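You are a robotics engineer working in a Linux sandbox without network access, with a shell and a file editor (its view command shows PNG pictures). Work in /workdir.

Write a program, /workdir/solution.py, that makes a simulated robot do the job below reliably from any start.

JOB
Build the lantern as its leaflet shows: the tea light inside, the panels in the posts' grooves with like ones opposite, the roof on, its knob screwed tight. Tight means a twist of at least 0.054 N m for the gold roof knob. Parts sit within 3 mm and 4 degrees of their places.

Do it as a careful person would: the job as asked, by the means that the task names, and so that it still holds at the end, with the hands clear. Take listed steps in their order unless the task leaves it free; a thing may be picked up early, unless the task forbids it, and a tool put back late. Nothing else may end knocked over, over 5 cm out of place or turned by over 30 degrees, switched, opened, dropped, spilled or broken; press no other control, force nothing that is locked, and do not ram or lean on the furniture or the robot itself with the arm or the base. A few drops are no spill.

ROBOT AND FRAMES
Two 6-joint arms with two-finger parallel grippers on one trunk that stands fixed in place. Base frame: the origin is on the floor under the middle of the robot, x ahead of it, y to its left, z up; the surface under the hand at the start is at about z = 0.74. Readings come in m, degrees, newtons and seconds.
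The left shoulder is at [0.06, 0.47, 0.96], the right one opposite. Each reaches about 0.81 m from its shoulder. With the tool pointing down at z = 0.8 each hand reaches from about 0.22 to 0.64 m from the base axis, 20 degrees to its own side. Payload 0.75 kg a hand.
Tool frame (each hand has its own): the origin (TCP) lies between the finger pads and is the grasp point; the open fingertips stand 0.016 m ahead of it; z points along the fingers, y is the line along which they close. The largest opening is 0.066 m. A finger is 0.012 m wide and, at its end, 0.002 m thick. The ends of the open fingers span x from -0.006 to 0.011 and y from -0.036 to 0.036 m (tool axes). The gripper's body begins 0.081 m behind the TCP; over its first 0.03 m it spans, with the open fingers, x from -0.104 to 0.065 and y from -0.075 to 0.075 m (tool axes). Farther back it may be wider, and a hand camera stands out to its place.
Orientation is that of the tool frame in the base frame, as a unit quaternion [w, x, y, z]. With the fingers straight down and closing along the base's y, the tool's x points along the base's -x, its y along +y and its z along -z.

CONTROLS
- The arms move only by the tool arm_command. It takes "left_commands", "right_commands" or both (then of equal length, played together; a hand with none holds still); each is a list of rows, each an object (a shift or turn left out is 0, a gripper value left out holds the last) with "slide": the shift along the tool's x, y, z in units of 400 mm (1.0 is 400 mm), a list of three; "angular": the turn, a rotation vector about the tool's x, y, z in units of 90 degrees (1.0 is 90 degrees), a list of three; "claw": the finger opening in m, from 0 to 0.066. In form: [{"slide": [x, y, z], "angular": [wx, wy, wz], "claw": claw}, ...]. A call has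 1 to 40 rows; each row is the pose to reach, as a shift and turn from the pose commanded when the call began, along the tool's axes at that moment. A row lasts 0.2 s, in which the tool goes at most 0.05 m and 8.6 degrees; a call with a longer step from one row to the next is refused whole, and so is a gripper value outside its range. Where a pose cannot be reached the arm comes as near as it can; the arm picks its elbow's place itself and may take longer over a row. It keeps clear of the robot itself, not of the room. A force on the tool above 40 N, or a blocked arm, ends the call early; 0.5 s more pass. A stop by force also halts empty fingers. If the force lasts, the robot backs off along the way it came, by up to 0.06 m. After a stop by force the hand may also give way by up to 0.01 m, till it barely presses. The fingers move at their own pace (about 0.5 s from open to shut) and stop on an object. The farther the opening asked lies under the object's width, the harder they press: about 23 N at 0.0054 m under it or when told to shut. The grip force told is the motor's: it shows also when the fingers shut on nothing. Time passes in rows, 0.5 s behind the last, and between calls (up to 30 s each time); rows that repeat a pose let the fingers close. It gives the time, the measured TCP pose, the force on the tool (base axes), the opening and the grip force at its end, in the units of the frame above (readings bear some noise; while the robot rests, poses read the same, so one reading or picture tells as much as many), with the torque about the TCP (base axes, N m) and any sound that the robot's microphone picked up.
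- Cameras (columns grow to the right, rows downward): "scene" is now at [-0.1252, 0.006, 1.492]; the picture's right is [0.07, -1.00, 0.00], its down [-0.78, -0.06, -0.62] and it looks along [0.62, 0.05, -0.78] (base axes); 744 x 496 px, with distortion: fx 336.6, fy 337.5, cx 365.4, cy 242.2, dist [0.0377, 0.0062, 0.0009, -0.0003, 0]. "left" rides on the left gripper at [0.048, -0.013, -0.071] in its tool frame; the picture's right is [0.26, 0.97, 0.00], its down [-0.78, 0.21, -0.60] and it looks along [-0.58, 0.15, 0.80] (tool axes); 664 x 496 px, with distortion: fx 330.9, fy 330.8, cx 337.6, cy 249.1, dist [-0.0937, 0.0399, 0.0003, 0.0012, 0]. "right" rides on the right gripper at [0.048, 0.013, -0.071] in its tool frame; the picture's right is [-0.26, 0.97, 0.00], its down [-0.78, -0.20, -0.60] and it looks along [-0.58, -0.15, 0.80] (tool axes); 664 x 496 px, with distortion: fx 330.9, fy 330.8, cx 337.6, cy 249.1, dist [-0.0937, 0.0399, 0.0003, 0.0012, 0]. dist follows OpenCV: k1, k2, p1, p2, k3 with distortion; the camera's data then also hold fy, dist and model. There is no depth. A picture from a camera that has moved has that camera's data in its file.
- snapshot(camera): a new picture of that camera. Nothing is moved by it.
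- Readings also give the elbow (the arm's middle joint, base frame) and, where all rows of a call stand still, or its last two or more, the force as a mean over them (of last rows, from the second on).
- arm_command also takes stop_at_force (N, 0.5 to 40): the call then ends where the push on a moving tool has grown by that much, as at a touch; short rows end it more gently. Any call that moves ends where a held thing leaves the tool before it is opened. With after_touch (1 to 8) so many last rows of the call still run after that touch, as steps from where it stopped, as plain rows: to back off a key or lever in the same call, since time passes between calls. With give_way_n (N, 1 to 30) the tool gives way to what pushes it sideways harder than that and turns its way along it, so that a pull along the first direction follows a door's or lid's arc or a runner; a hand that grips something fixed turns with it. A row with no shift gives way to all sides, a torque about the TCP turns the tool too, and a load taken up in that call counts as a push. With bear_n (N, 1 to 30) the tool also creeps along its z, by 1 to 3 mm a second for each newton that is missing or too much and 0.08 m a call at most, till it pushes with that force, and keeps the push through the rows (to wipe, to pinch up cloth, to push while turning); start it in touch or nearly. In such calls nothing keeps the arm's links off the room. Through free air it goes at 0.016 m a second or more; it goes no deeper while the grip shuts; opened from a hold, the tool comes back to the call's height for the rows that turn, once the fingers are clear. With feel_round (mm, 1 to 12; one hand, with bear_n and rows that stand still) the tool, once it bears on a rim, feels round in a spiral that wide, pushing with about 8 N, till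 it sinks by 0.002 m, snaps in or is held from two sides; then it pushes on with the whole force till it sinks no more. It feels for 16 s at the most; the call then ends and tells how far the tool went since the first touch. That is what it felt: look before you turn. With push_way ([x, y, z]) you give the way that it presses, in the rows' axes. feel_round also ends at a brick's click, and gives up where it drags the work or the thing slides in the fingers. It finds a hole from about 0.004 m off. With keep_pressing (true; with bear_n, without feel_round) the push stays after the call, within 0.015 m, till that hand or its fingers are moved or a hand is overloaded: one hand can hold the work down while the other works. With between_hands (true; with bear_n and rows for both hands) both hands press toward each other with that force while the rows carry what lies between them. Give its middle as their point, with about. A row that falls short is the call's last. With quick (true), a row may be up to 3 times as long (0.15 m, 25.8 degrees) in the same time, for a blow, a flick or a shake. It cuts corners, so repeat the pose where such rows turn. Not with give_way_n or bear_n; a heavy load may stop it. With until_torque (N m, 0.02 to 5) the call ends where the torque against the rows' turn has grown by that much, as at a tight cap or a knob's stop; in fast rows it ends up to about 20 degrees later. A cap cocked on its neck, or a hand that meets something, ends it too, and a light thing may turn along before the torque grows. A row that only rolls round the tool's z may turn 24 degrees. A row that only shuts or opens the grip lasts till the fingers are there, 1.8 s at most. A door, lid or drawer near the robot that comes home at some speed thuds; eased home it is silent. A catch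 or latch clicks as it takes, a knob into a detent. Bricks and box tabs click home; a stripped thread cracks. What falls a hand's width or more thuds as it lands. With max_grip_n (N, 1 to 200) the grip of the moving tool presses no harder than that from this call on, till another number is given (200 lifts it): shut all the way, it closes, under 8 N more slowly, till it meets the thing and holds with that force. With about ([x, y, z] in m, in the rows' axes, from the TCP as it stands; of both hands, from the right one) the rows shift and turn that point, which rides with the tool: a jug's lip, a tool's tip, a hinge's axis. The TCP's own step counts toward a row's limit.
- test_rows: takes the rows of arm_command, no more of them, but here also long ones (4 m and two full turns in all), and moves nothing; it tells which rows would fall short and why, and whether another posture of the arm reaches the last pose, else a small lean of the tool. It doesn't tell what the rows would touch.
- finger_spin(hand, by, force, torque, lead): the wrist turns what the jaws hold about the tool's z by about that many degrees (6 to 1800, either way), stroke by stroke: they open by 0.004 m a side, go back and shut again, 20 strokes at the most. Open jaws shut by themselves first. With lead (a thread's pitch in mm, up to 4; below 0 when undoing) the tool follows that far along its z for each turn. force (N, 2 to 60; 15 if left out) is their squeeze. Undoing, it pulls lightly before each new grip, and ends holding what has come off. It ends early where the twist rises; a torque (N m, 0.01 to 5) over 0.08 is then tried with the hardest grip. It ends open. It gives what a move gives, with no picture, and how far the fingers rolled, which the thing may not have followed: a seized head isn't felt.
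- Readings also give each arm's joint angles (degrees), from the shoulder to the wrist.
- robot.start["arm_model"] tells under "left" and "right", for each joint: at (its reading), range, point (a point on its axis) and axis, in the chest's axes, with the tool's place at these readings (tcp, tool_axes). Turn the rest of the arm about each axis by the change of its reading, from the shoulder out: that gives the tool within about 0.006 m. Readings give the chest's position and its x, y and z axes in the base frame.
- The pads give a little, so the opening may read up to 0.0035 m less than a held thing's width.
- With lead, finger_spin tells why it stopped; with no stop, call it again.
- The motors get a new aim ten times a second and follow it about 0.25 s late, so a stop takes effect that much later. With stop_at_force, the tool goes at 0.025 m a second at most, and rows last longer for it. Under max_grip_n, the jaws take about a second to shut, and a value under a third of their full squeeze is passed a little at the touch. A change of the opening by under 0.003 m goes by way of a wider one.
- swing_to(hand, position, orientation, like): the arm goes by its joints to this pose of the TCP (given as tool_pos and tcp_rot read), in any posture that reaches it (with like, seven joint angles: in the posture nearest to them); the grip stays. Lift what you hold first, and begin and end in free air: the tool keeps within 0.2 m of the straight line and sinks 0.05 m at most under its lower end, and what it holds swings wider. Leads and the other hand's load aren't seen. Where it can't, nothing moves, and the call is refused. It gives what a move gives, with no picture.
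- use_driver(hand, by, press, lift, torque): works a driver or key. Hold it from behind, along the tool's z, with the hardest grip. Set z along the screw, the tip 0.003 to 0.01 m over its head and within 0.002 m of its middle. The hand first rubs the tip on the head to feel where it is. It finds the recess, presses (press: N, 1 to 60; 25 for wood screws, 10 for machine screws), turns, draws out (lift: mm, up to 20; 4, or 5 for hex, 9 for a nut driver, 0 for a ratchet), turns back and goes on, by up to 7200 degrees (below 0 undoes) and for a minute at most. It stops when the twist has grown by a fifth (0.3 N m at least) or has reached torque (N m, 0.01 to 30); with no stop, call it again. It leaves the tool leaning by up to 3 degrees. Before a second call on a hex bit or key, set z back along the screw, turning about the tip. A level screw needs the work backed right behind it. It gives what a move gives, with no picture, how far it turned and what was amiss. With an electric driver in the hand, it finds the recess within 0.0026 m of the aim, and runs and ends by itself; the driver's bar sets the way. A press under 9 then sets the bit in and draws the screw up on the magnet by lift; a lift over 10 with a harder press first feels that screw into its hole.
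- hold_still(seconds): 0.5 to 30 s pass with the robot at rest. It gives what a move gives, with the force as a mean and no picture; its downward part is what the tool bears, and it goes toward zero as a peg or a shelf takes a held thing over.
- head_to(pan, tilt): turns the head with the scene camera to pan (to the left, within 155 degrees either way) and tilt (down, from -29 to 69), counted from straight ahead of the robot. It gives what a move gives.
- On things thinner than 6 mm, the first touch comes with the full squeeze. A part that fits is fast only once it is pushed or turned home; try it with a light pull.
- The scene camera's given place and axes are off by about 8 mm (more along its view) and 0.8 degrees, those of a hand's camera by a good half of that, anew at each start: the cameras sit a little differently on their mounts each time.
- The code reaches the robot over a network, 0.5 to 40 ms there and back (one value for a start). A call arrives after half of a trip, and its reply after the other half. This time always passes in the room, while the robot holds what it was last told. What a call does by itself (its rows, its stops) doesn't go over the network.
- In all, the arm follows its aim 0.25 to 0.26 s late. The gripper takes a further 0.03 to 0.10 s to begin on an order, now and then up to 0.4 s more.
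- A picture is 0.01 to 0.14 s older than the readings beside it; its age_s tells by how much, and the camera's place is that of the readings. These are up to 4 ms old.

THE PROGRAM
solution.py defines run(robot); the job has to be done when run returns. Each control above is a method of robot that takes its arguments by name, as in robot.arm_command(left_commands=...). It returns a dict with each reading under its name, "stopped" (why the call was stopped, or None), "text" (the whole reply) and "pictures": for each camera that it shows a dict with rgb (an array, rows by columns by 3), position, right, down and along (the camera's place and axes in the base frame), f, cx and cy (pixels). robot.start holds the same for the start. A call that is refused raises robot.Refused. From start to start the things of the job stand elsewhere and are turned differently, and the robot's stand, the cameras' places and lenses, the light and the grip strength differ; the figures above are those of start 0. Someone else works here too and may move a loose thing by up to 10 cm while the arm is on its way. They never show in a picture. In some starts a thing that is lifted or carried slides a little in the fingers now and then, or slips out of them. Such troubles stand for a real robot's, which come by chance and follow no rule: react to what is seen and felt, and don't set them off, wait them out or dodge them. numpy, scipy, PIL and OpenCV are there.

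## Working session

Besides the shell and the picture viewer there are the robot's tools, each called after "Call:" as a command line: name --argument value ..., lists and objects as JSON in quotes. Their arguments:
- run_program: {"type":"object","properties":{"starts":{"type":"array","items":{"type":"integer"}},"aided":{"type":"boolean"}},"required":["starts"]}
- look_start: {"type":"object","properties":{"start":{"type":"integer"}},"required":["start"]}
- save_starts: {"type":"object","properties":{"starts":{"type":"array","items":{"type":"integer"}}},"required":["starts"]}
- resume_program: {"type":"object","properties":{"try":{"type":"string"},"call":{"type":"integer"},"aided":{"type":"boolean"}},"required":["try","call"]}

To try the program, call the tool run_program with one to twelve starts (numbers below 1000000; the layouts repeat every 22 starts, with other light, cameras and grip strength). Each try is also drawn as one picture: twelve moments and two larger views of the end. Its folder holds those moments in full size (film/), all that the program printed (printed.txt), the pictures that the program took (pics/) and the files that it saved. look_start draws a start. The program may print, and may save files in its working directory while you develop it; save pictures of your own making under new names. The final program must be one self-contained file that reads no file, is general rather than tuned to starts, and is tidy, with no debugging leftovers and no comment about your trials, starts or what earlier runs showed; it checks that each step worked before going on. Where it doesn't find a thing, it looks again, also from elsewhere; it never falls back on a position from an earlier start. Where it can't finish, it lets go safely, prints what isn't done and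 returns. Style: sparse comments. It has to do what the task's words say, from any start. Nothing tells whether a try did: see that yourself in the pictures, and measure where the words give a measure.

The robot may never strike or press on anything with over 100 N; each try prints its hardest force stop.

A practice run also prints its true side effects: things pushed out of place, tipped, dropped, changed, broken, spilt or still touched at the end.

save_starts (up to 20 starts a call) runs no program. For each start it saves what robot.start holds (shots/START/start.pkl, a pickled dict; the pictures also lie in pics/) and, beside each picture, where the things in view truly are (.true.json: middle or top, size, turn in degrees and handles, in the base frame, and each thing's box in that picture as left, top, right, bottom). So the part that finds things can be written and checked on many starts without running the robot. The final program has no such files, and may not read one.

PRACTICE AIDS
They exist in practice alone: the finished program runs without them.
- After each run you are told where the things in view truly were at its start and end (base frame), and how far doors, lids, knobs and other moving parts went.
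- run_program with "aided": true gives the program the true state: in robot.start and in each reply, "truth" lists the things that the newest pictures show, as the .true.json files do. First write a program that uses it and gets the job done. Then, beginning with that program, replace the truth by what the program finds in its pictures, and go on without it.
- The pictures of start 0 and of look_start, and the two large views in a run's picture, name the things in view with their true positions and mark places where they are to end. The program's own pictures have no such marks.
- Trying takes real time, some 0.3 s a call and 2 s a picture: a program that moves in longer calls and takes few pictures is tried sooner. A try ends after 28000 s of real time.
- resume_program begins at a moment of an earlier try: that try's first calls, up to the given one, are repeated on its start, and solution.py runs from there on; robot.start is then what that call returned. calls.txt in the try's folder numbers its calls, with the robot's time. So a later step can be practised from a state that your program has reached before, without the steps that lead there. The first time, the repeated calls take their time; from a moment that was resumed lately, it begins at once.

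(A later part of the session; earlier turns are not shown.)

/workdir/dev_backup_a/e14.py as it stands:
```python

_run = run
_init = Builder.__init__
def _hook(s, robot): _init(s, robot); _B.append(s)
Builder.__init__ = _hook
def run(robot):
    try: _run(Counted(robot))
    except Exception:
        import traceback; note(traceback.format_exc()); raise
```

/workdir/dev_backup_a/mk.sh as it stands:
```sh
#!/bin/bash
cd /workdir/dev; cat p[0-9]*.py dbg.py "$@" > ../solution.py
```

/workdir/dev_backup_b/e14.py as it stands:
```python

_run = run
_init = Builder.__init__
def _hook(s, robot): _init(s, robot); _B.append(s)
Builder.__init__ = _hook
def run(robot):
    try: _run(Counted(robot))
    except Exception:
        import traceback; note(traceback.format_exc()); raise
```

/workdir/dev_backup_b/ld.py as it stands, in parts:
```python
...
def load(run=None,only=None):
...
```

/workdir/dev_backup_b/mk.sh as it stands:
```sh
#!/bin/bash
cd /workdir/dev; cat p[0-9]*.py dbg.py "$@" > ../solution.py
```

Call:
run_program --starts '[200,201,202,203,204,205,206,207,208,209]'

```text
start 200: the program ran to its end; ended at 770 s after 577 calls; force stops 0; side effects: none; picture: runs/042_start200/film.png
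truly, at the start (base frame, m): battery tea light middle [0.607, 0.207, 0.771], turned 91.0 degrees; grooved corner post middle [0.36, -0.175, 0.809], turned 0.0 degrees; grooved corner post middle [0.36, -0.225, 0.809], turned 0.0 degrees; grooved corner post middle [0.36, -0.275, 0.809], turned 90.0 degrees; grooved corner post middle [0.36, -0.325, 0.809], turned -90.0 degrees; white snowflake panel middle [0.549, 0.12, 0.8], turned -90.0 degrees; red star panel middle [0.509, -0.3, 0.8], turned -90.0 degrees; white snowflake panel middle [0.549, -0.18, 0.8], turned -90.0 degrees; red star panel middle [0.509, 0.24, 0.8], turned -90.0 degrees; lantern roof middle [0.378, 0.288, 0.781], turned -132.0 degrees; gold roof knob middle [0.372, 0.123, 0.767], turned -35.0 degrees; red mailer front wall middle [0.324, 0.66, 0.741], turned to 0.0 degrees (shut 90.0, open 0.0); red mailer middle [0.41, 0.66, 0.741], turned -90.0 degrees; red mailer left front ear middle [0.325, 0.775, 0.741], turned to -0.0 degrees (shut 90.0, open 0.0); red mailer left outer wall middle [0.41, 0.783, 0.741], turned to -0.0 degrees (shut 90.0, open 0.0); red mailer left wall top middle [0.41, 0.816, 0.741], turned to 0.0 degrees (shut 90.0, open 0.0)
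truly, at the end (base frame, m): grooved corner post middle [0.439, -0.084, 0.813], turned -179.0 degrees; grooved corner post middle [0.439, 0.0, 0.813], turned 91.0 degrees; grooved corner post middle [0.523, 0.0, 0.813], turned 1.0 degrees; white snowflake panel middle [0.439, -0.043, 0.818], turned -90.0 degrees; red star panel middle [0.481, 0.0, 0.818], turned 180.0 degrees; lantern roof middle [0.481, -0.042, 0.892], turned -179.0 degrees; gold roof knob middle [0.481, -0.042, 0.93], turned -155.0 degrees; red mailer right front ear middle [0.325, 0.545, 0.741], turned to -0.0 degrees (shut 90.0, open 0.0); red mailer front wall middle [0.324, 0.66, 0.741], turned to 0.0 degrees (shut 90.0, open 0.0); red mailer right outer wall middle [0.41, 0.537, 0.741], turned to -0.0 degrees (shut 90.0, open 0.0); red mailer right wall top middle [0.41, 0.504, 0.741], turned to 0.0 degrees (shut 90.0, open 0.0); red mailer right inner wall middle [0.41, 0.472, 0.741], turned to 0.0 degrees (shut 90.0, open 0.0); red mailer middle [0.41, 0.66, 0.741], turned -90.0 degrees; red mailer right back ear middle [0.494, 0.545, 0.741], turned to 0.0 degrees (shut 90.0, open 0.0); red mailer left front ear middle [0.325, 0.775, 0.741], turned to -0.0 degrees (shut 90.0, open 0.0); red mailer back wall middle [0.496, 0.66, 0.741], turned to -0.0 degrees (shut 90.0, open 0.0)
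truly, parts that move: red mailer front wall turns from 90 (shut) to 0 (open) degrees: 0 at the start, 0 to 0 on the way, 0 at the end; red mailer left front ear turns from 90 (shut) to 0 (open) degrees: -0 at the start, -0 to -0 on the way, -0 at the end; red mailer left outer wall turns from 90 (shut) to 0 (open) degrees: -0 at the start, -0 to -0 on the way, -0 at the end; red mailer left wall top turns from 90 (shut) to 0 (open) degrees: 0 at the start, 0 to 0 on the way, 0 at the end; red mailer right front ear turns from 90 (shut) to 0 (open) degrees: -0 at the start, -0 to -0 on the way, -0 at the end; red mailer right outer wall turns from 90 (shut) to 0 (open) degrees: -0 at the start, -0 to -0 on the way, -0 at the end; red mailer right wall top turns from 90 (shut) to 0 (open) degrees: 0 at the start, 0 to 0 on the way, 0 at the end; red mailer right inner wall turns from 90 (shut) to 0 (open) degrees: 0 at the start, 0 to 0 on the way, 0 at the end
Trying again: the panel is not in its place
Trying again: the panel is not in its place
The lantern is built.

start 201: the program ran to its end; ended at 683 s after 477 calls; force stops 0; side effects: none; picture: runs/042_start201/film.png
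truly, at the start (base frame, m): battery tea light middle [0.31, 0.047, 0.771], turned -52.0 degrees; grooved corner post middle [0.36, -0.175, 0.809], turned 0.0 degrees; grooved corner post middle [0.36, -0.225, 0.809], turned 0.0 degrees; grooved corner post middle [0.36, -0.275, 0.809], turned 90.0 degrees; grooved corner post middle [0.36, -0.325, 0.809], turned -90.0 degrees; white snowflake panel middle [0.549, 0.12, 0.8], turned -90.0 degrees; red star panel middle [0.509, -0.3, 0.8], turned -90.0 degrees; white snowflake panel middle [0.549, -0.18, 0.8], turned -90.0 degrees; red star panel middle [0.509, 0.24, 0.8], turned -90.0 degrees; lantern roof middle [0.404, 0.248, 0.781], turned 79.0 degrees; gold roof knob middle [0.614, -0.083, 0.767], turned -60.0 degrees; blue project board middle [0.45, -0.03, 0.754], turned -90.0 degrees; lantern base middle [0.49, -0.03, 0.761], turned -90.0 degrees; address label middle [0.576, 0.41, 0.815], turned -90.0 degrees; lantern leaflet middle [0.775, -0.012, 0.873], turned -93.0 degrees
truly, at the end (base frame, m): grooved corner post middle [0.438, -0.085, 0.813], turned -179.0 degrees; grooved corner post middle [0.439, 0.0, 0.813], turned 90.0 degrees; grooved corner post middle [0.523, -0.001, 0.813], turned 0.0 degrees; white snowflake panel middle [0.438, -0.043, 0.818], turned -90.0 degrees; red star panel middle [0.481, 0.0, 0.818], turned 180.0 degrees; lantern roof middle [0.48, -0.043, 0.892], turned 1.0 degrees; gold roof knob middle [0.48, -0.043, 0.93], turned -29.0 degrees; red mailer right front ear middle [0.325, 0.545, 0.741], turned to -0.0 degrees (shut 90.0, open 0.0); red mailer front wall middle [0.324, 0.66, 0.741], turned to 0.0 degrees (shut 90.0, open 0.0); red mailer right outer wall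 middle [0.41, 0.537, 0.741], turned to -0.0 degrees (shut 90.0, open 0.0); red mailer right wall top middle [0.41, 0.504, 0.741], turned to 0.0 degrees (shut 90.0, open 0.0); red mailer right inner wall middle [0.41, 0.472, 0.741], turned to 0.0 degrees (shut 90.0, open 0.0); red mailer middle [0.41, 0.66, 0.741], turned -90.0 degrees; red mailer right back ear middle [0.495, 0.545, 0.741], turned to 0.0 degrees (shut 90.0, open 0.0); red mailer back wall middle [0.496, 0.66, 0.741], turned to -0.0 degrees (shut 90.0, open 0.0); address label middle [0.576, 0.41, 0.815], turned -90.0 degrees
truly, parts that move: red mailer right front ear turns from 90 (shut) to 0 (open) degrees: -0 at the start, -0 to -0 on the way, -0 at the end; red mailer front wall turns from 90 (shut) to 0 (open) degrees: 0 at the start, 0 to 0 on the way, 0 at the end; red mailer right outer wall turns from 90 (shut) to 0 (open) degrees: -0 at the start, -0 to -0 on the way, -0 at the end; red mailer right wall top turns from 90 (shut) to 0 (open) degrees: 0 at the start, 0 to 0 on the way, 0 at the end; red mailer right inner wall turns from 90 (shut) to 0 (open) degrees: 0 at the start, 0 to 0 on the way, 0 at the end; red mailer right back ear turns from 90 (shut) to 0 (open) degrees: 0 at the start, 0 to 0 on the way, 0 at the end; red mailer back wall turns from 90 (shut) to 0 (open) degrees: -0 at the start, -0 to -0 on the way, -0 at the end
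The lantern is built.

start 202: the program ran to its end; ended at 807 s after 645 calls; force stops 0; side effects: none; picture: runs/042_start202/film.png
truly, at the start (base frame, m): battery tea light middle [0.37, -0.117, 0.765], turned 124.0 degrees; grooved corner post middle [0.46, -0.125, 0.809], turned 0.0 degrees; grooved corner post middle [0.46, -0.175, 0.809], turned 0.0 degrees; grooved corner post middle [0.46, -0.225, 0.809], turned 90.0 degrees; grooved corner post middle [0.46, -0.275, 0.809], turned -90.0 degrees; white snowflake panel middle [0.649, 0.17, 0.8], turned -90.0 degrees; red star panel middle [0.609, -0.25, 0.8], turned -90.0 degrees; white snowflake panel middle [0.649, -0.13, 0.8], turned -90.0 degrees; red star panel middle [0.609, 0.29, 0.8], turned -90.0 degrees; lantern roof middle [0.514, 0.341, 0.781], turned 93.0 degrees; gold roof knob middle [0.649, -0.22, 0.767], turned -120.0 degrees; blue project board middle [0.55, 0.02, 0.754], turned -90.0 degrees; lantern base middle [0.59, 0.02, 0.761], turned -90.0 degrees
truly, at the end (base frame, m): grooved corner post middle [0.544, -0.043, 0.813], turned 180.0 degrees; grooved corner post middle [0.545, 0.041, 0.813], turned 90.0 degrees; grooved corner post middle [0.629, 0.04, 0.813], turned 0.0 degrees; white snowflake panel middle [0.544, -0.002, 0.818], turned -90.0 degrees; red star panel middle [0.587, 0.041, 0.818], turned 179.0 degrees; lantern roof middle [0.586, -0.002, 0.892], turned 0.0 degrees; gold roof knob middle [0.586, -0.002, 0.93], turned -26.0 degrees; red mailer right front ear middle [0.425, 0.595, 0.741], turned to -0.0 degrees (shut 90.0, open 0.0); red mailer front wall middle [0.424, 0.71, 0.741], turned to 0.0 degrees (shut 90.0, open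 0.0); red mailer right wall top middle [0.51, 0.554, 0.741], turned to 0.0 degrees (shut 90.0, open 0.0); red mailer right outer wall middle [0.51, 0.587, 0.741], turned to -0.0 degrees (shut 90.0, open 0.0); red mailer right inner wall middle [0.51, 0.522, 0.741], turned to 0.0 degrees (shut 90.0, open 0.0); red mailer middle [0.51, 0.71, 0.741], turned -90.0 degrees; red mailer left front ear middle [0.425, 0.825, 0.741], turned to -0.0 degrees (shut 90.0, open 0.0); red mailer right back ear middle [0.594, 0.595, 0.741], turned to 0.0 degrees (shut 90.0, open 0.0); red mailer back wall middle [0.596, 0.71, 0.741], turned to -0.0 degrees (shut 90.0, open 0.0)
truly, parts that move: red mailer right front ear turns from 90 (shut) to 0 (open) degrees: -0 at the start, -0 to -0 on the way, -0 at the end; red mailer front wall turns from 90 (shut) to 0 (open) degrees: 0 at the start, 0 to 0 on the way, 0 at the end; red mailer right wall top turns from 90 (shut) to 0 (open) degrees: 0 at the start, 0 to 0 on the way, 0 at the end; red mailer right outer wall turns from 90 (shut) to 0 (open) degrees: -0 at the start, -0 to -0 on the way, -0 at the end; red mailer right inner wall turns from 90 (shut) to 0 (open) degrees: 0 at the start, 0 to 0 on the way, 0 at the end; red mailer right back ear turns from 90 (shut) to 0 (open) degrees: 0 at the start, 0 to 0 on the way, 0 at the end; red mailer left front ear turns from 90 (shut) to 0 (open) degrees: -0 at the start, -0 to -0 on the way, -0 at the end; red mailer back wall turns from 90 (shut) to 0 (open) degrees: -0 at the start, -0 to -0 on the way, -0 at the end
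The lantern is built.

start 203: the program ran to its end; ended at 655 s after 466 calls; force stops 0; side effects: none; picture: runs/042_start203/film.png
truly, at the start (base frame, m): battery tea light middle [0.445, 0.147, 0.771], turned 145.0 degrees; grooved corner post middle [0.36, -0.175, 0.809], turned 0.0 degrees; grooved corner post middle [0.36, -0.225, 0.809], turned 0.0 degrees; grooved corner post middle [0.36, -0.275, 0.809], turned 90.0 degrees; grooved corner post middle [0.36, -0.325, 0.809], turned -90.0 degrees; white snowflake panel middle [0.549, 0.12, 0.8], turned -90.0 degrees; red star panel middle [0.509, -0.3, 0.8], turned -90.0 degrees; white snowflake panel middle [0.549, -0.18, 0.8], turned -90.0 degrees; red star panel middle [0.509, 0.24, 0.8], turned -90.0 degrees; lantern roof middle [0.378, 0.293, 0.781], turned -40.0 degrees; gold roof knob middle [0.441, -0.144, 0.767], turned -36.0 degrees; lantern base middle [0.49, -0.03, 0.761], turned -90.0 degrees; blue project board middle [0.45, -0.03, 0.754], turned -90.0 degrees; address label middle [0.576, 0.41, 0.815], turned -90.0 degrees; label feeder middle [0.616, 0.41, 0.777], turned -90.0 degrees; lantern leaflet middle [0.741, -0.13, 0.873], turned -93.0 degrees
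truly, at the end (base frame, m): grooved corner post middle [0.436, -0.09, 0.813], turned 179.0 degrees; grooved corner post middle [0.437, -0.006, 0.813], turned 89.0 degrees; grooved corner post middle [0.521, -0.006, 0.813], turned -1.0 degrees; white snowflake panel middle [0.437, -0.048, 0.818], turned -91.0 degrees; red star panel middle [0.479, -0.006, 0.818], turned 179.0 degrees; lantern roof middle [0.479, -0.048, 0.892], turned -90.0 degrees; gold roof knob middle [0.479, -0.048, 0.93], turned 162.0 degrees; red mailer right front ear middle [0.325, 0.545, 0.741], turned to -0.0 degrees (shut 90.0, open 0.0); red mailer front wall middle [0.324, 0.66, 0.741], turned to 0.0 degrees (shut 90.0, open 0.0); red mailer right outer wall middle [0.41, 0.537, 0.741], turned to -0.0 degrees (shut 90.0, open 0.0); red mailer right wall top middle [0.41, 0.504, 0.741], turned to 0.0 degrees (shut 90.0, open 0.0); red mailer right inner wall middle [0.41, 0.472, 0.741], turned to 0.0 degrees (shut 90.0, open 0.0); red mailer middle [0.41, 0.66, 0.741], turned -90.0 degrees; red mailer right back ear middle [0.495, 0.545, 0.741], turned to 0.0 degrees (shut 90.0, open 0.0); red mailer left front ear middle [0.325, 0.775, 0.741], turned to -0.0 degrees (shut 90.0, open 0.0); red mailer back wall middle [0.496, 0.66, 0.741], turned to -0.0 degrees (shut 90.0, open 0.0)
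truly, parts that move: red mailer right front ear turns from 90 (shut) to 0 (open) degrees: -0 at the start, -0 to -0 on the way, -0 at the end; red mailer front wall turns from 90 (shut) to 0 (open) degrees: 0 at the start, 0 to 0 on the way, 0 at the end; red mailer right outer wall turns from 90 (shut) to 0 (open) degrees: -0 at the start, -0 to -0 on the way, -0 at the end; red mailer right wall top turns from 90 (shut) to 0 (open) degrees: 0 at the start, 0 to 0 on the way, 0 at the end; red mailer right inner wall turns from 90 (shut) to 0 (open) degrees: 0 at the start, 0 to 0 on the way, 0 at the end; red mailer right back ear turns from 90 (shut) to 0 (open) degrees: 0 at the start, 0 to 0 on the way, 0 at the end; red mailer left front ear turns from 90 (shut) to 0 (open) degrees: -0 at the start, -0 to -0 on the way, -0 at the end; red mailer back wall turns from 90 (shut) to 0 (open) degrees: -0 at the start, -0 to -0 on the way, -0 at the end
The lantern is built.

start 204: the program ran to its end; ended at 681 s after 475 calls; force stops 0; side effects: none; picture: runs/042_start204/film.png
truly, at the start (base frame, m): battery tea light middle [0.319, 0.194, 0.765], turned 52.0 degrees; grooved corner post middle [0.41, -0.175, 0.809], turned 0.0 degrees; grooved corner post middle [0.41, -0.225, 0.809], turned 0.0 degrees; grooved corner post middle [0.41, -0.275, 0.809], turned 90.0 degrees; grooved corner post middle [0.41, -0.325, 0.809], turned -90.0 degrees; white snowflake panel middle [0.599, 0.12, 0.8], turned -90.0 degrees; red star panel middle [0.559, -0.3, 0.8], turned -90.0 degrees; white snowflake panel middle [0.599, -0.18, 0.8], turned -90.0 degrees; red star panel middle [0.559, 0.24, 0.8], turned -90.0 degrees; lantern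 roof middle [0.465, 0.229, 0.781], turned 114.0 degrees; gold roof knob middle [0.369, 0.125, 0.767], turned -68.0 degrees; red mailer front wall middle [0.374, 0.66, 0.741], turned to 0.0 degrees (shut 90.0, open 0.0); red mailer left front ear middle [0.375, 0.775, 0.741], turned to -0.0 degrees (shut 90.0, open 0.0); red mailer middle [0.46, 0.66, 0.741], turned -90.0 degrees; red mailer left outer wall middle [0.46, 0.783, 0.741], turned to -0.0 degrees (shut 90.0, open 0.0); red mailer right front ear middle [0.375, 0.545, 0.741], turned to -0.0 degrees (shut 90.0, open 0.0)
truly, at the end (base frame, m): grooved corner post middle [0.49, -0.096, 0.813], turned -180.0 degrees; grooved corner post middle [0.491, -0.012, 0.813], turned 89.0 degrees; grooved corner post middle [0.575, -0.013, 0.813], turned -1.0 degrees; white snowflake panel middle [0.491, -0.055, 0.818], turned -90.0 degrees; red star panel middle [0.533, -0.013, 0.818], turned 179.0 degrees; lantern roof middle [0.533, -0.054, 0.892], turned 90.0 degrees; gold roof knob middle [0.533, -0.054, 0.93], turned 33.0 degrees; red mailer right front ear middle [0.375, 0.545, 0.741], turned to -0.0 degrees (shut 90.0, open 0.0); red mailer front wall middle [0.374, 0.66, 0.741], turned to 0.0 degrees (shut 90.0, open 0.0); red mailer right outer wall middle [0.46, 0.537, 0.741], turned to -0.0 degrees (shut 90.0, open 0.0); red mailer right wall top middle [0.46, 0.504, 0.741], turned to 0.0 degrees (shut 90.0, open 0.0); red mailer middle [0.46, 0.66, 0.741], turned -90.0 degrees; red mailer right inner wall middle [0.46, 0.472, 0.741], turned to 0.0 degrees (shut 90.0, open 0.0); red mailer left front ear middle [0.375, 0.775, 0.741], turned to -0.0 degrees (shut 90.0, open 0.0); red mailer right back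 ear middle [0.545, 0.545, 0.741], turned to 0.0 degrees (shut 90.0, open 0.0); red mailer left outer wall middle [0.46, 0.783, 0.741], turned to -0.0 degrees (shut 90.0, open 0.0)
truly, parts that move: red mailer front wall turns from 90 (shut) to 0 (open) degrees: 0 at the start, 0 to 0 on the way, 0 at the end; red mailer left front ear turns from 90 (shut) to 0 (open) degrees: -0 at the start, -0 to -0 on the way, -0 at the end; red mailer left outer wall turns from 90 (shut) to 0 (open) degrees: -0 at the start, -0 to -0 on the way, -0 at the end; red mailer right front ear turns from 90 (shut) to 0 (open) degrees: -0 at the start, -0 to -0 on the way, -0 at the end; red mailer right outer wall turns from 90 (shut) to 0 (open) degrees: -0 at the start, -0 to -0 on the way, -0 at the end; red mailer right wall top turns from 90 (shut) to 0 (open) degrees: 0 at the start, 0 to 0 on the way, 0 at the end; red mailer right inner wall turns from 90 (shut) to 0 (open) degrees: 0 at the start, 0 to 0 on the way, 0 at the end; red mailer right back ear turns from 90 (shut) to 0 (open) degrees: 0 at the start, 0 to 0 on the way, 0 at the end
The lantern is built.

start 205: the program ran to its end; ended at 695 s after 502 calls; force stops 0; side effects: none; picture: runs/042_start205/film.png
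truly, at the start (base frame, m): battery tea light middle [0.463, 0.179, 0.771], turned 41.0 degrees; grooved corner post middle [0.36, -0.075, 0.809], turned 0.0 degrees; grooved corner post middle [0.36, -0.125, 0.809], turned 0.0 degrees; grooved corner post middle [0.36, -0.175, 0.809], turned 90.0 degrees; grooved corner post middle [0.36, -0.225, 0.809], turned -90.0 degrees; white snowflake panel middle [0.549, 0.22, 0.8], turned -90.0 degrees; red star panel middle [0.509, -0.2, 0.8], turned -90.0 degrees; white snowflake panel middle [0.549, -0.08, 0.8], turned -90.0 degrees; red star panel middle [0.509, 0.34, 0.8], turned -90.0 degrees; lantern roof middle [0.336, 0.37, 0.781], turned 54.0 degrees; gold roof knob middle [0.603, 0.165, 0.767], turned 135.0 degrees; blue project board middle [0.45, 0.07, 0.754], turned -90.0 degrees; lantern base middle [0.49, 0.07, 0.761], turned -90.0 degrees
truly, at the end (base frame, m): grooved corner post middle [0.439, -0.002, 0.813], turned -180.0 degrees; grooved corner post middle [0.44, 0.082, 0.813], turned 91.0 degrees; grooved corner post middle [0.524, 0.081, 0.813], turned 1.0 degrees; white snowflake panel middle [0.44, 0.039, 0.818], turned -90.0 degrees; red star panel middle [0.483, 0.082, 0.818], turned 179.0 degrees; lantern roof middle [0.482, 0.039, 0.892], turned -89.0 degrees; gold roof knob middle [0.482, 0.039, 0.93], turned 106.0 degrees; red mailer right front ear middle [0.325, 0.645, 0.741], turned to -0.0 degrees (shut 90.0, open 0.0); red mailer right inner wall middle [0.41, 0.572, 0.741], turned to 0.0 degrees (shut 90.0, open 0.0); red mailer right wall top middle [0.41, 0.604, 0.741], turned to 0.0 degrees (shut 90.0, open 0.0); red mailer right outer wall middle [0.41, 0.637, 0.741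], turned to -0.0 degrees (shut 90.0, open 0.0); red mailer front wall middle [0.324, 0.76, 0.741], turned to 0.0 degrees (shut 90.0, open 0.0); address label middle [0.576, 0.51, 0.815], turned -90.0 degrees; red mailer right back ear middle [0.495, 0.645, 0.741], turned to 0.0 degrees (shut 90.0, open 0.0); red mailer middle [0.41, 0.76, 0.741], turned -90.0 degrees; red mailer back wall middle [0.496, 0.76, 0.741], turned to -0.0 degrees (shut 90.0, open 0.0)
truly, parts that move: red mailer right front ear turns from 90 (shut) to 0 (open) degrees: -0 at the start, -0 to -0 on the way, -0 at the end; red mailer right inner wall turns from 90 (shut) to 0 (open) degrees: 0 at the start, 0 to 0 on the way, 0 at the end; red mailer right wall top turns from 90 (shut) to 0 (open) degrees: 0 at the start, 0 to 0 on the way, 0 at the end; red mailer right outer wall turns from 90 (shut) to 0 (open) degrees: -0 at the start, -0 to -0 on the way, -0 at the end; red mailer front wall turns from 90 (shut) to 0 (open) degrees: 0 at the start, 0 to 0 on the way, 0 at the end; red mailer right back ear turns from 90 (shut) to 0 (open) degrees: 0 at the start, 0 to 0 on the way, 0 at the end; red mailer back wall turns from 90 (shut) to 0 (open) degrees: -0 at the start, -0 to -0 on the way, -0 at the end
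The lantern is built.

start 206: the program ran to its end; ended at 715 s after 519 calls; force stops 0; side effects: none; picture: runs/042_start206/film.png
truly, at the start (base frame, m): battery tea light middle [0.318, -0.082, 0.765], turned -173.0 degrees; grooved corner post middle [0.41, -0.125, 0.809], turned 0.0 degrees; grooved corner post middle [0.41, -0.175, 0.809], turned 0.0 degrees; grooved corner post middle [0.41, -0.225, 0.809], turned 90.0 degrees; grooved corner post middle [0.41, -0.275, 0.809], turned -90.0 degrees; white snowflake panel middle [0.599, 0.17, 0.8], turned -90.0 degrees; red star panel middle [0.559, -0.25, 0.8], turned -90.0 degrees; white snowflake panel middle [0.599, -0.13, 0.8], turned -90.0 degrees; red star panel middle [0.559, 0.29, 0.8], turned -90.0 degrees; lantern roof middle [0.391, 0.241, 0.781], turned 175.0 degrees; gold roof knob middle [0.506, 0.137, 0.767], turned 137.0 degrees; blue project board middle [0.5, 0.02, 0.754], turned -90.0 degrees; lantern base middle [0.54, 0.02, 0.761], turned -90.0 degrees
truly, at the end (base frame, m): grooved corner post middle [0.489, -0.039, 0.813], turned 180.0 degrees; grooved corner post middle [0.489, 0.045, 0.813], turned 90.0 degrees; grooved corner post middle [0.573, 0.044, 0.813], turned 0.0 degrees; white snowflake panel middle [0.489, 0.003, 0.818], turned -90.0 degrees; red star panel middle [0.532, 0.045, 0.818], turned 179.0 degrees; lantern roof middle [0.53, 0.004, 0.892], turned 180.0 degrees; gold roof knob middle [0.53, 0.004, 0.93], turned 120.0 degrees; red mailer right front ear middle [0.375, 0.595, 0.741], turned to -0.0 degrees (shut 90.0, open 0.0); red mailer right wall top middle [0.46, 0.554, 0.741], turned to 0.0 degrees (shut 90.0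, open 0.0); red mailer front wall middle [0.374, 0.71, 0.741], turned to 0.0 degrees (shut 90.0, open 0.0); red mailer right outer wall middle [0.46, 0.587, 0.741], turned to -0.0 degrees (shut 90.0, open 0.0); red mailer right inner wall middle [0.46, 0.522, 0.741], turned to 0.0 degrees (shut 90.0, open 0.0); red mailer middle [0.46, 0.71, 0.741], turned -90.0 degrees; red mailer right back ear middle [0.545, 0.595, 0.741], turned to 0.0 degrees (shut 90.0, open 0.0); red mailer left front ear middle [0.375, 0.825, 0.741], turned to -0.0 degrees (shut 90.0, open 0.0); address label middle [0.626, 0.46, 0.815], turned -90.0 degrees
truly, parts that move: red mailer right front ear turns from 90 (shut) to 0 (open) degrees: -0 at the start, -0 to -0 on the way, -0 at the end; red mailer front wall turns from 90 (shut) to 0 (open) degrees: 0 at the start, 0 to 0 on the way, 0 at the end; red mailer right wall top turns from 90 (shut) to 0 (open) degrees: 0 at the start, 0 to 0 on the way, 0 at the end; red mailer right outer wall turns from 90 (shut) to 0 (open) degrees: -0 at the start, -0 to -0 on the way, -0 at the end; red mailer right inner wall turns from 90 (shut) to 0 (open) degrees: 0 at the start, 0 to 0 on the way, 0 at the end; red mailer right back ear turns from 90 (shut) to 0 (open) degrees: 0 at the start, 0 to 0 on the way, 0 at the end; red mailer left front ear turns from 90 (shut) to 0 (open) degrees: -0 at the start, -0 to -0 on the way, -0 at the end
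The lantern is built.

start 207: the program ran to its end; ended at 812 s after 617 calls; force stops 0; side effects: none; picture: runs/042_start207/film.png
truly, at the start (base frame, m): battery tea light middle [0.388, 0.087, 0.771], turned -37.0 degrees; grooved corner post middle [0.36, -0.075, 0.809], turned 0.0 degrees; grooved corner post middle [0.36, -0.125, 0.809], turned 0.0 degrees; grooved corner post middle [0.36, -0.175, 0.809], turned 90.0 degrees; grooved corner post middle [0.36, -0.225, 0.809], turned -90.0 degrees; white snowflake panel middle [0.549, 0.22, 0.8], turned -90.0 degrees; red star panel middle [0.509, -0.2, 0.8], turned -90.0 degrees; white snowflake panel middle [0.549, -0.08, 0.8], turned -90.0 degrees; red star panel middle [0.509, 0.34, 0.8], turned -90.0 degrees; lantern roof middle [0.33, 0.327, 0.781], turned -77.0 degrees; gold roof knob middle [0.436, -0.133, 0.767], turned -48.0 degrees; blue project board middle [0.45, 0.07, 0.754], turned -90.0 degrees; lantern base middle [0.49, 0.07, 0.761], turned -90.0 degrees; lantern leaflet middle [0.771, -0.042, 0.873], turned -83.0 degrees
truly, at the end (base frame, m): grooved corner post middle [0.437, 0.003, 0.813], turned -180.0 degrees; grooved corner post middle [0.438, 0.087, 0.813], turned 91.0 degrees; grooved corner post middle [0.522, 0.086, 0.813], turned 1.0 degrees; white snowflake panel middle [0.437, 0.044, 0.818], turned -90.0 degrees; red star panel middle [0.48, 0.087, 0.818], turned 180.0 degrees; lantern roof middle [0.48, 0.044, 0.892], turned -89.0 degrees; gold roof knob middle [0.48, 0.044, 0.93], turned 59.0 degrees; red mailer right front ear middle [0.325, 0.645, 0.741], turned to -0.0 degrees (shut 90.0, open 0.0); red mailer right inner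 wall middle [0.41, 0.572, 0.741], turned to 0.0 degrees (shut 90.0, open 0.0); red mailer right wall top middle [0.41, 0.604, 0.741], turned to 0.0 degrees (shut 90.0, open 0.0); red mailer right outer wall middle [0.41, 0.637, 0.741], turned to -0.0 degrees (shut 90.0, open 0.0); red mailer front wall middle [0.324, 0.76, 0.741], turned to 0.0 degrees (shut 90.0, open 0.0); red mailer right back ear middle [0.495, 0.645, 0.741], turned to 0.0 degrees (shut 90.0, open 0.0); address label middle [0.576, 0.51, 0.815], turned -90.0 degrees; red mailer middle [0.41, 0.76, 0.741], turned -90.0 degrees; red mailer back wall middle [0.496, 0.76, 0.741], turned to -0.0 degrees (shut 90.0, open 0.0)
truly, parts that move: red mailer right front ear turns from 90 (shut) to 0 (open) degrees: -0 at the start, -0 to -0 on the way, -0 at the end; red mailer right inner wall turns from 90 (shut) to 0 (open) degrees: 0 at the start, 0 to 0 on the way, 0 at the end; red mailer right wall top turns from 90 (shut) to 0 (open) degrees: 0 at the start, 0 to 0 on the way, 0 at the end; red mailer right outer wall turns from 90 (shut) to 0 (open) degrees: -0 at the start, -0 to -0 on the way, -0 at the end; red mailer front wall turns from 90 (shut) to 0 (open) degrees: 0 at the start, 0 to 0 on the way, 0 at the end; red mailer right back ear turns from 90 (shut) to 0 (open) degrees: 0 at the start, 0 to 0 on the way, 0 at the end; red mailer back wall turns from 90 (shut) to 0 (open) degrees: -0 at the start, -0 to -0 on the way, -0 at the end
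The lantern is built.

start 208: the program ran to its end; ended at 893 s after 689 calls; force stops 0; side effects: none; picture: runs/042_start208/film.png
truly, at the start (base frame, m): battery tea light middle [0.674, 0.309, 0.771], turned -52.0 degrees; grooved corner post middle [0.46, -0.175, 0.809], turned 0.0 degrees; grooved corner post middle [0.46, -0.225, 0.809], turned 0.0 degrees; grooved corner post middle [0.46, -0.275, 0.809], turned 90.0 degrees; grooved corner post middle [0.46, -0.325, 0.809], turned -90.0 degrees; white snowflake panel middle [0.649, 0.12, 0.8], turned -90.0 degrees; red star panel middle [0.609, -0.3, 0.8], turned -90.0 degrees; white snowflake panel middle [0.649, -0.18, 0.8], turned -90.0 degrees; red star panel middle [0.609, 0.24, 0.8], turned -90.0 degrees; lantern roof middle [0.529, 0.199, 0.781], turned -168.0 degrees; gold roof knob middle [0.364, -0.003, 0.755], turned -175.0 degrees; blue project board middle [0.55, -0.03, 0.754], turned -90.0 degrees; lantern base middle [0.59, -0.03, 0.761], turned -90.0 degrees
truly, at the end (base frame, m): grooved corner post middle [0.541, -0.088, 0.813], turned 179.0 degrees; grooved corner post middle [0.541, -0.004, 0.813], turned 89.0 degrees; grooved corner post middle [0.625, -0.004, 0.813], turned -1.0 degrees; white snowflake panel middle [0.541, -0.046, 0.818], turned -91.0 degrees; red star panel middle [0.584, -0.004, 0.818], turned 179.0 degrees; lantern roof middle [0.583, -0.046, 0.892], turned -180.0 degrees; gold roof knob middle [0.583, -0.046, 0.93], turned 160.0 degrees; red mailer right front ear middle [0.425, 0.545, 0.741], turned to -0.0 degrees (shut 90.0, open 0.0); red mailer front wall middle [0.424, 0.66, 0.741], turned to 0.0 degrees (shut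 90.0, open 0.0); red mailer right outer wall middle [0.51, 0.537, 0.741], turned to -0.0 degrees (shut 90.0, open 0.0); red mailer right wall top middle [0.51, 0.504, 0.741], turned to 0.0 degrees (shut 90.0, open 0.0); red mailer right inner wall middle [0.51, 0.472, 0.741], turned to 0.0 degrees (shut 90.0, open 0.0); red mailer middle [0.51, 0.66, 0.741], turned -90.0 degrees; red mailer right back ear middle [0.594, 0.545, 0.741], turned to 0.0 degrees (shut 90.0, open 0.0); red mailer back wall middle [0.596, 0.66, 0.741], turned to -0.0 degrees (shut 90.0, open 0.0)
truly, parts that move: red mailer right front ear turns from 90 (shut) to 0 (open) degrees: -0 at the start, -0 to -0 on the way, -0 at the end; red mailer front wall turns from 90 (shut) to 0 (open) degrees: 0 at the start, 0 to 0 on the way, 0 at the end; red mailer right outer wall turns from 90 (shut) to 0 (open) degrees: -0 at the start, -0 to -0 on the way, -0 at the end; red mailer right wall top turns from 90 (shut) to 0 (open) degrees: 0 at the start, 0 to 0 on the way, 0 at the end; red mailer right inner wall turns from 90 (shut) to 0 (open) degrees: 0 at the start, 0 to 0 on the way, 0 at the end; red mailer right back ear turns from 90 (shut) to 0 (open) degrees: 0 at the start, 0 to 0 on the way, 0 at the end; red mailer back wall turns from 90 (shut) to 0 (open) degrees: -0 at the start, -0 to -0 on the way, -0 at the end
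The lantern is built.

start 209: the program ran to its end; ended at 682 s after 504 calls; force stops 0; side effects: none; picture: runs/042_start209/film.png
truly, at the start (base frame, m): battery tea light middle [0.407, 0.133, 0.771], turned -171.0 degrees; grooved corner post middle [0.31, -0.125, 0.809], turned 0.0 degrees; grooved corner post middle [0.31, -0.175, 0.809], turned 0.0 degrees; grooved corner post middle [0.31, -0.225, 0.809], turned 90.0 degrees; grooved corner post middle [0.31, -0.275, 0.809], turned -90.0 degrees; white snowflake panel middle [0.499, 0.17, 0.8], turned -90.0 degrees; red star panel middle [0.459, -0.25, 0.8], turned -90.0 degrees; white snowflake panel middle [0.499, -0.13, 0.8], turned -90.0 degrees; red star panel middle [0.459, 0.29, 0.8], turned -90.0 degrees; lantern roof middle [0.354, 0.272, 0.781], turned 34.0 degrees; gold roof knob middle [0.423, -0.179, 0.767], turned 21.0 degrees; blue project board middle [0.4, 0.02, 0.754], turned -90.0 degrees; lantern base middle [0.44, 0.02, 0.761], turned -90.0 degrees
truly, at the end (base frame, m): grooved corner post middle [0.388, -0.035, 0.813], turned -179.0 degrees; grooved corner post middle [0.388, 0.049, 0.813], turned 91.0 degrees; grooved corner post middle [0.472, 0.049, 0.813], turned 1.0 degrees; white snowflake panel middle [0.388, 0.006, 0.818], turned -90.0 degrees; red star panel middle [0.43, 0.049, 0.818], turned 180.0 degrees; lantern roof middle [0.43, 0.007, 0.892], turned 1.0 degrees; gold roof knob middle [0.43, 0.007, 0.93], turned -95.0 degrees; red mailer right front ear middle [0.275, 0.595, 0.741], turned to -0.0 degrees (shut 90.0, open 0.0); red mailer right wall top middle [0.36, 0.554, 0.741], turned to 0.0 degrees (shut 90.0, open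 0.0); red mailer right outer wall middle [0.36, 0.587, 0.741], turned to -0.0 degrees (shut 90.0, open 0.0); red mailer right inner wall middle [0.36, 0.522, 0.741], turned to 0.0 degrees (shut 90.0, open 0.0); red mailer front wall middle [0.274, 0.71, 0.741], turned to 0.0 degrees (shut 90.0, open 0.0); red mailer right back ear middle [0.444, 0.595, 0.741], turned to 0.0 degrees (shut 90.0, open 0.0); red mailer middle [0.36, 0.71, 0.741], turned -90.0 degrees; address label middle [0.525, 0.46, 0.815], turned -90.0 degrees; red mailer back wall middle [0.446, 0.71, 0.741], turned to -0.0 degrees (shut 90.0, open 0.0)
truly, parts that move: red mailer right front ear turns from 90 (shut) to 0 (open) degrees: -0 at the start, -0 to -0 on the way, -0 at the end; red mailer right wall top turns from 90 (shut) to 0 (open) degrees: 0 at the start, 0 to 0 on the way, 0 at the end; red mailer right outer wall turns from 90 (shut) to 0 (open) degrees: -0 at the start, -0 to -0 on the way, -0 at the end; red mailer right inner wall turns from 90 (shut) to 0 (open) degrees: 0 at the start, 0 to 0 on the way, 0 at the end; red mailer front wall turns from 90 (shut) to 0 (open) degrees: 0 at the start, 0 to 0 on the way, 0 at the end; red mailer right back ear turns from 90 (shut) to 0 (open) degrees: 0 at the start, 0 to 0 on the way, 0 at the end; red mailer back wall turns from 90 (shut) to 0 (open) degrees: -0 at the start, -0 to -0 on the way, -0 at the end
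The lantern is built.
```

```bash
cd /workdir/runs; ls 042_start200/pics | tail -8; ls 042_start200/pics | wc -l; head -3 042_start200/calls.txt; grep -n "snapshot" 042_start200/calls.txt | tail -3
```

```text
600_right.json
600_right.png
603_right.json
603_right.png
606_left.json
606_left.png
622_scene.json
622_scene.png
224
1 2.2 s arm_command
2 5.2 s arm_command
3 5.2 s snapshot
557:557 730.7 s snapshot
559:559 735.6 s snapshot
575:575 762.8 s snapshot
```

```bash
cd /workdir/runs; cat > /tmp/mm.py <<'E'
import glob,cv2,numpy as np,json,sys
ims=[]
for r in sorted(glob.glob(sys.argv[1]+'*/')):
    fs=sorted(glob.glob(r+'pics/*_right.png'))
    z=[json.load(open(f[:-4]+'.json'))['position'][2] for f in fs]
    # red share tells the pictures in which a red panel is held
    red=[]
    for f in fs:
        im=cv2.imread(f).astype(int); red.append(((im[...,2]>1.7*im[...,1]+10)&(im[...,2]>60))[120:420,230:430].mean())
    k=max(i for i,v in enumerate(red) if v>0.035 and z[i]<1.05 and i<len(fs)-14)
    sc=cv2.imread(sorted(glob.glob(r+'film/11_*'))[0])
    a=cv2.imread(fs[k])[::-1,::-1]; b=cv2.imread(fs[-2])[::-1,::-1]
    t=np.hstack([cv2.resize(x,(300,224),interpolation=cv2.INTER_AREA) for x in (a,b)])
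    cv2.putText(t,r[-4:-1],(4,16),0,0.55,(0,255,255),2); ims.append(t)
while len(ims)%3: ims.append(0*ims[0])
cv2.imwrite('/tmp/m.png',np.vstack([np.hstack(ims[i:i+3]) for i in range(0,len(ims),3)]))
E
python3 /tmp/mm.py 042
```

```text
(no output)
```

View /tmp/m.png

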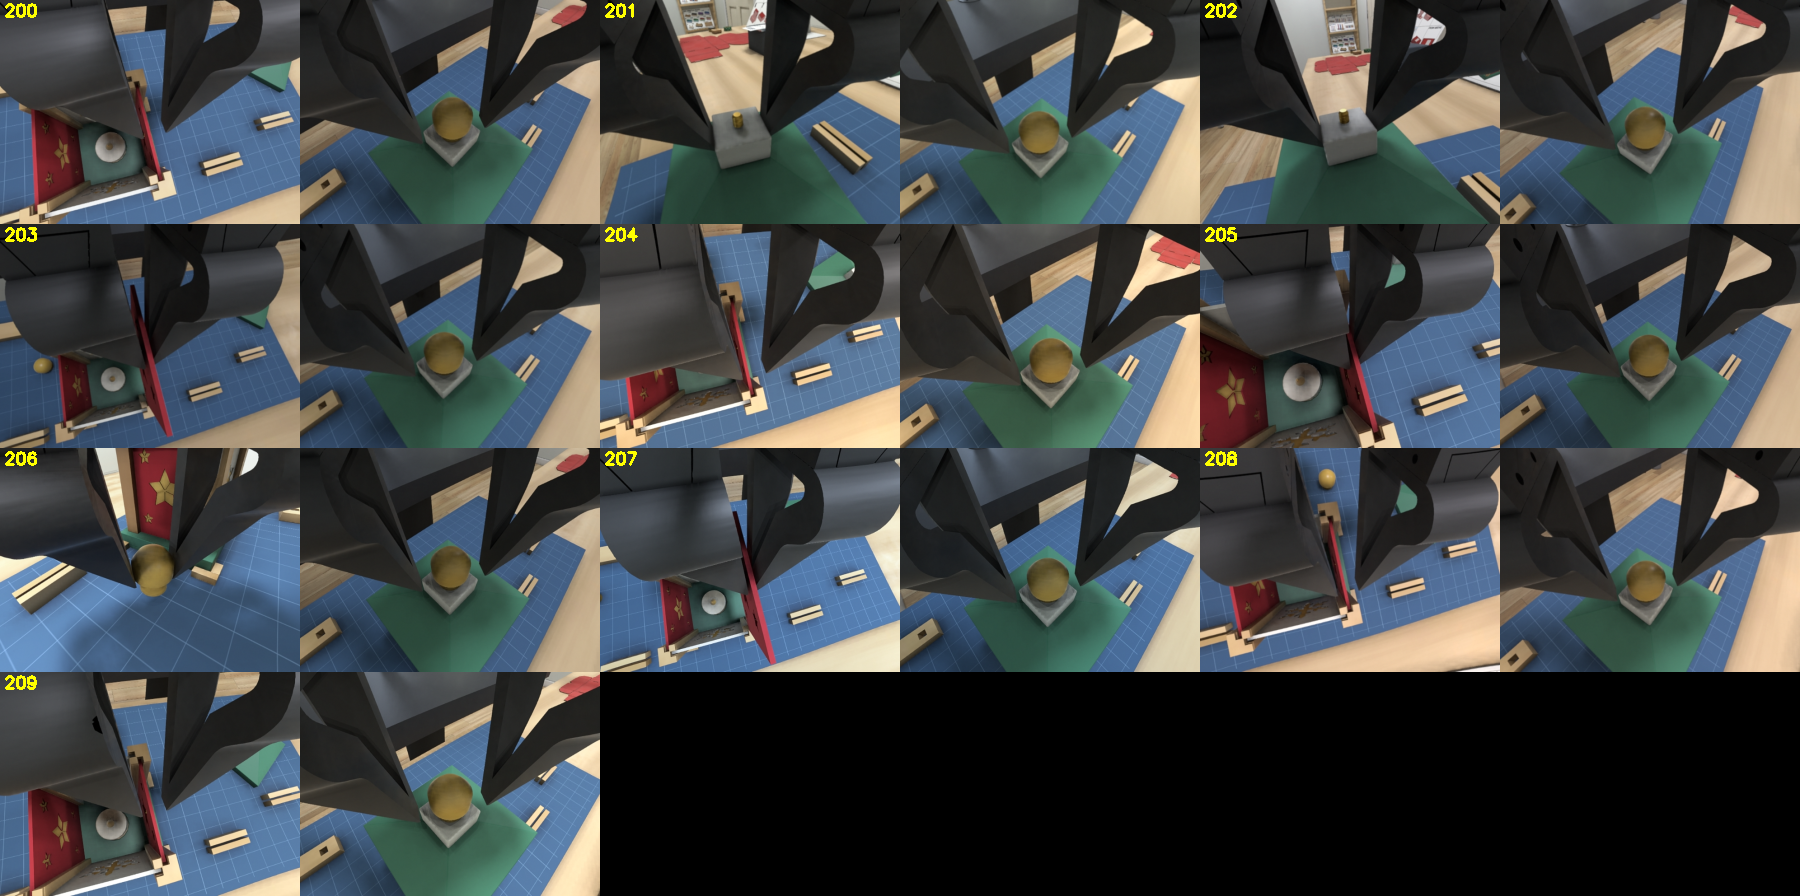

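```bash
cd /workdir/dev; cp /workdir/solution.py /workdir/dev/final_v1.txt; md5sum final_v1.txt; ./mk.sh e14.py; cat ev.py
```

```text
6530d75150f32b29ed1a3ff25d39b3fd  final_v1.txt
import sys,re,glob,numpy as np
np.set_printoptions(precision=1,suppress=True,linewidth=200)
for f in sorted(sum((glob.glob('/workdir/runs/%s*/out.txt'%a) for a in sys.argv[1:]),[])):
    part=None; ev=[]; probes=0; first=True
    for l in open(f):
        if l.startswith('plan'): part=l.split()[2]; P=np.array(l.split('[')[1].split(']')[0].split(),float); probes=0; first=True
        if l.startswith('  probe'): probes+=1
        m=re.match(r'close fit \[(.*?)\] (\S+)',l)
        if m:
            a=np.array(m[1].split(),float)
            if np.linalg.norm(a[:2]-P[:2])>5 or float(m[2])<0.45: ev.append('%s moved %s s%s'%(part,a[:2]-P[:2],m[2]))
        m=re.match(r'held fit (\S+) \[(.*?)\] (\S+)',l)
        if m:
            a=np.array(m[2].split(),float)
            if (np.linalg.norm(a[3:])>(4.5 if first else 2.5) or float(m[3])<0.45) and not probes: ev.append('%s slid %s s%s'%(part,a,m[3]))
            first=False
        if l.startswith(('TROUBLE','STOPPED')) and (not ev or ev[-1]!=l.strip()): ev.append(l.strip())
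    print(f.split('/')[-2],'; '.join(ev)[:420])
```

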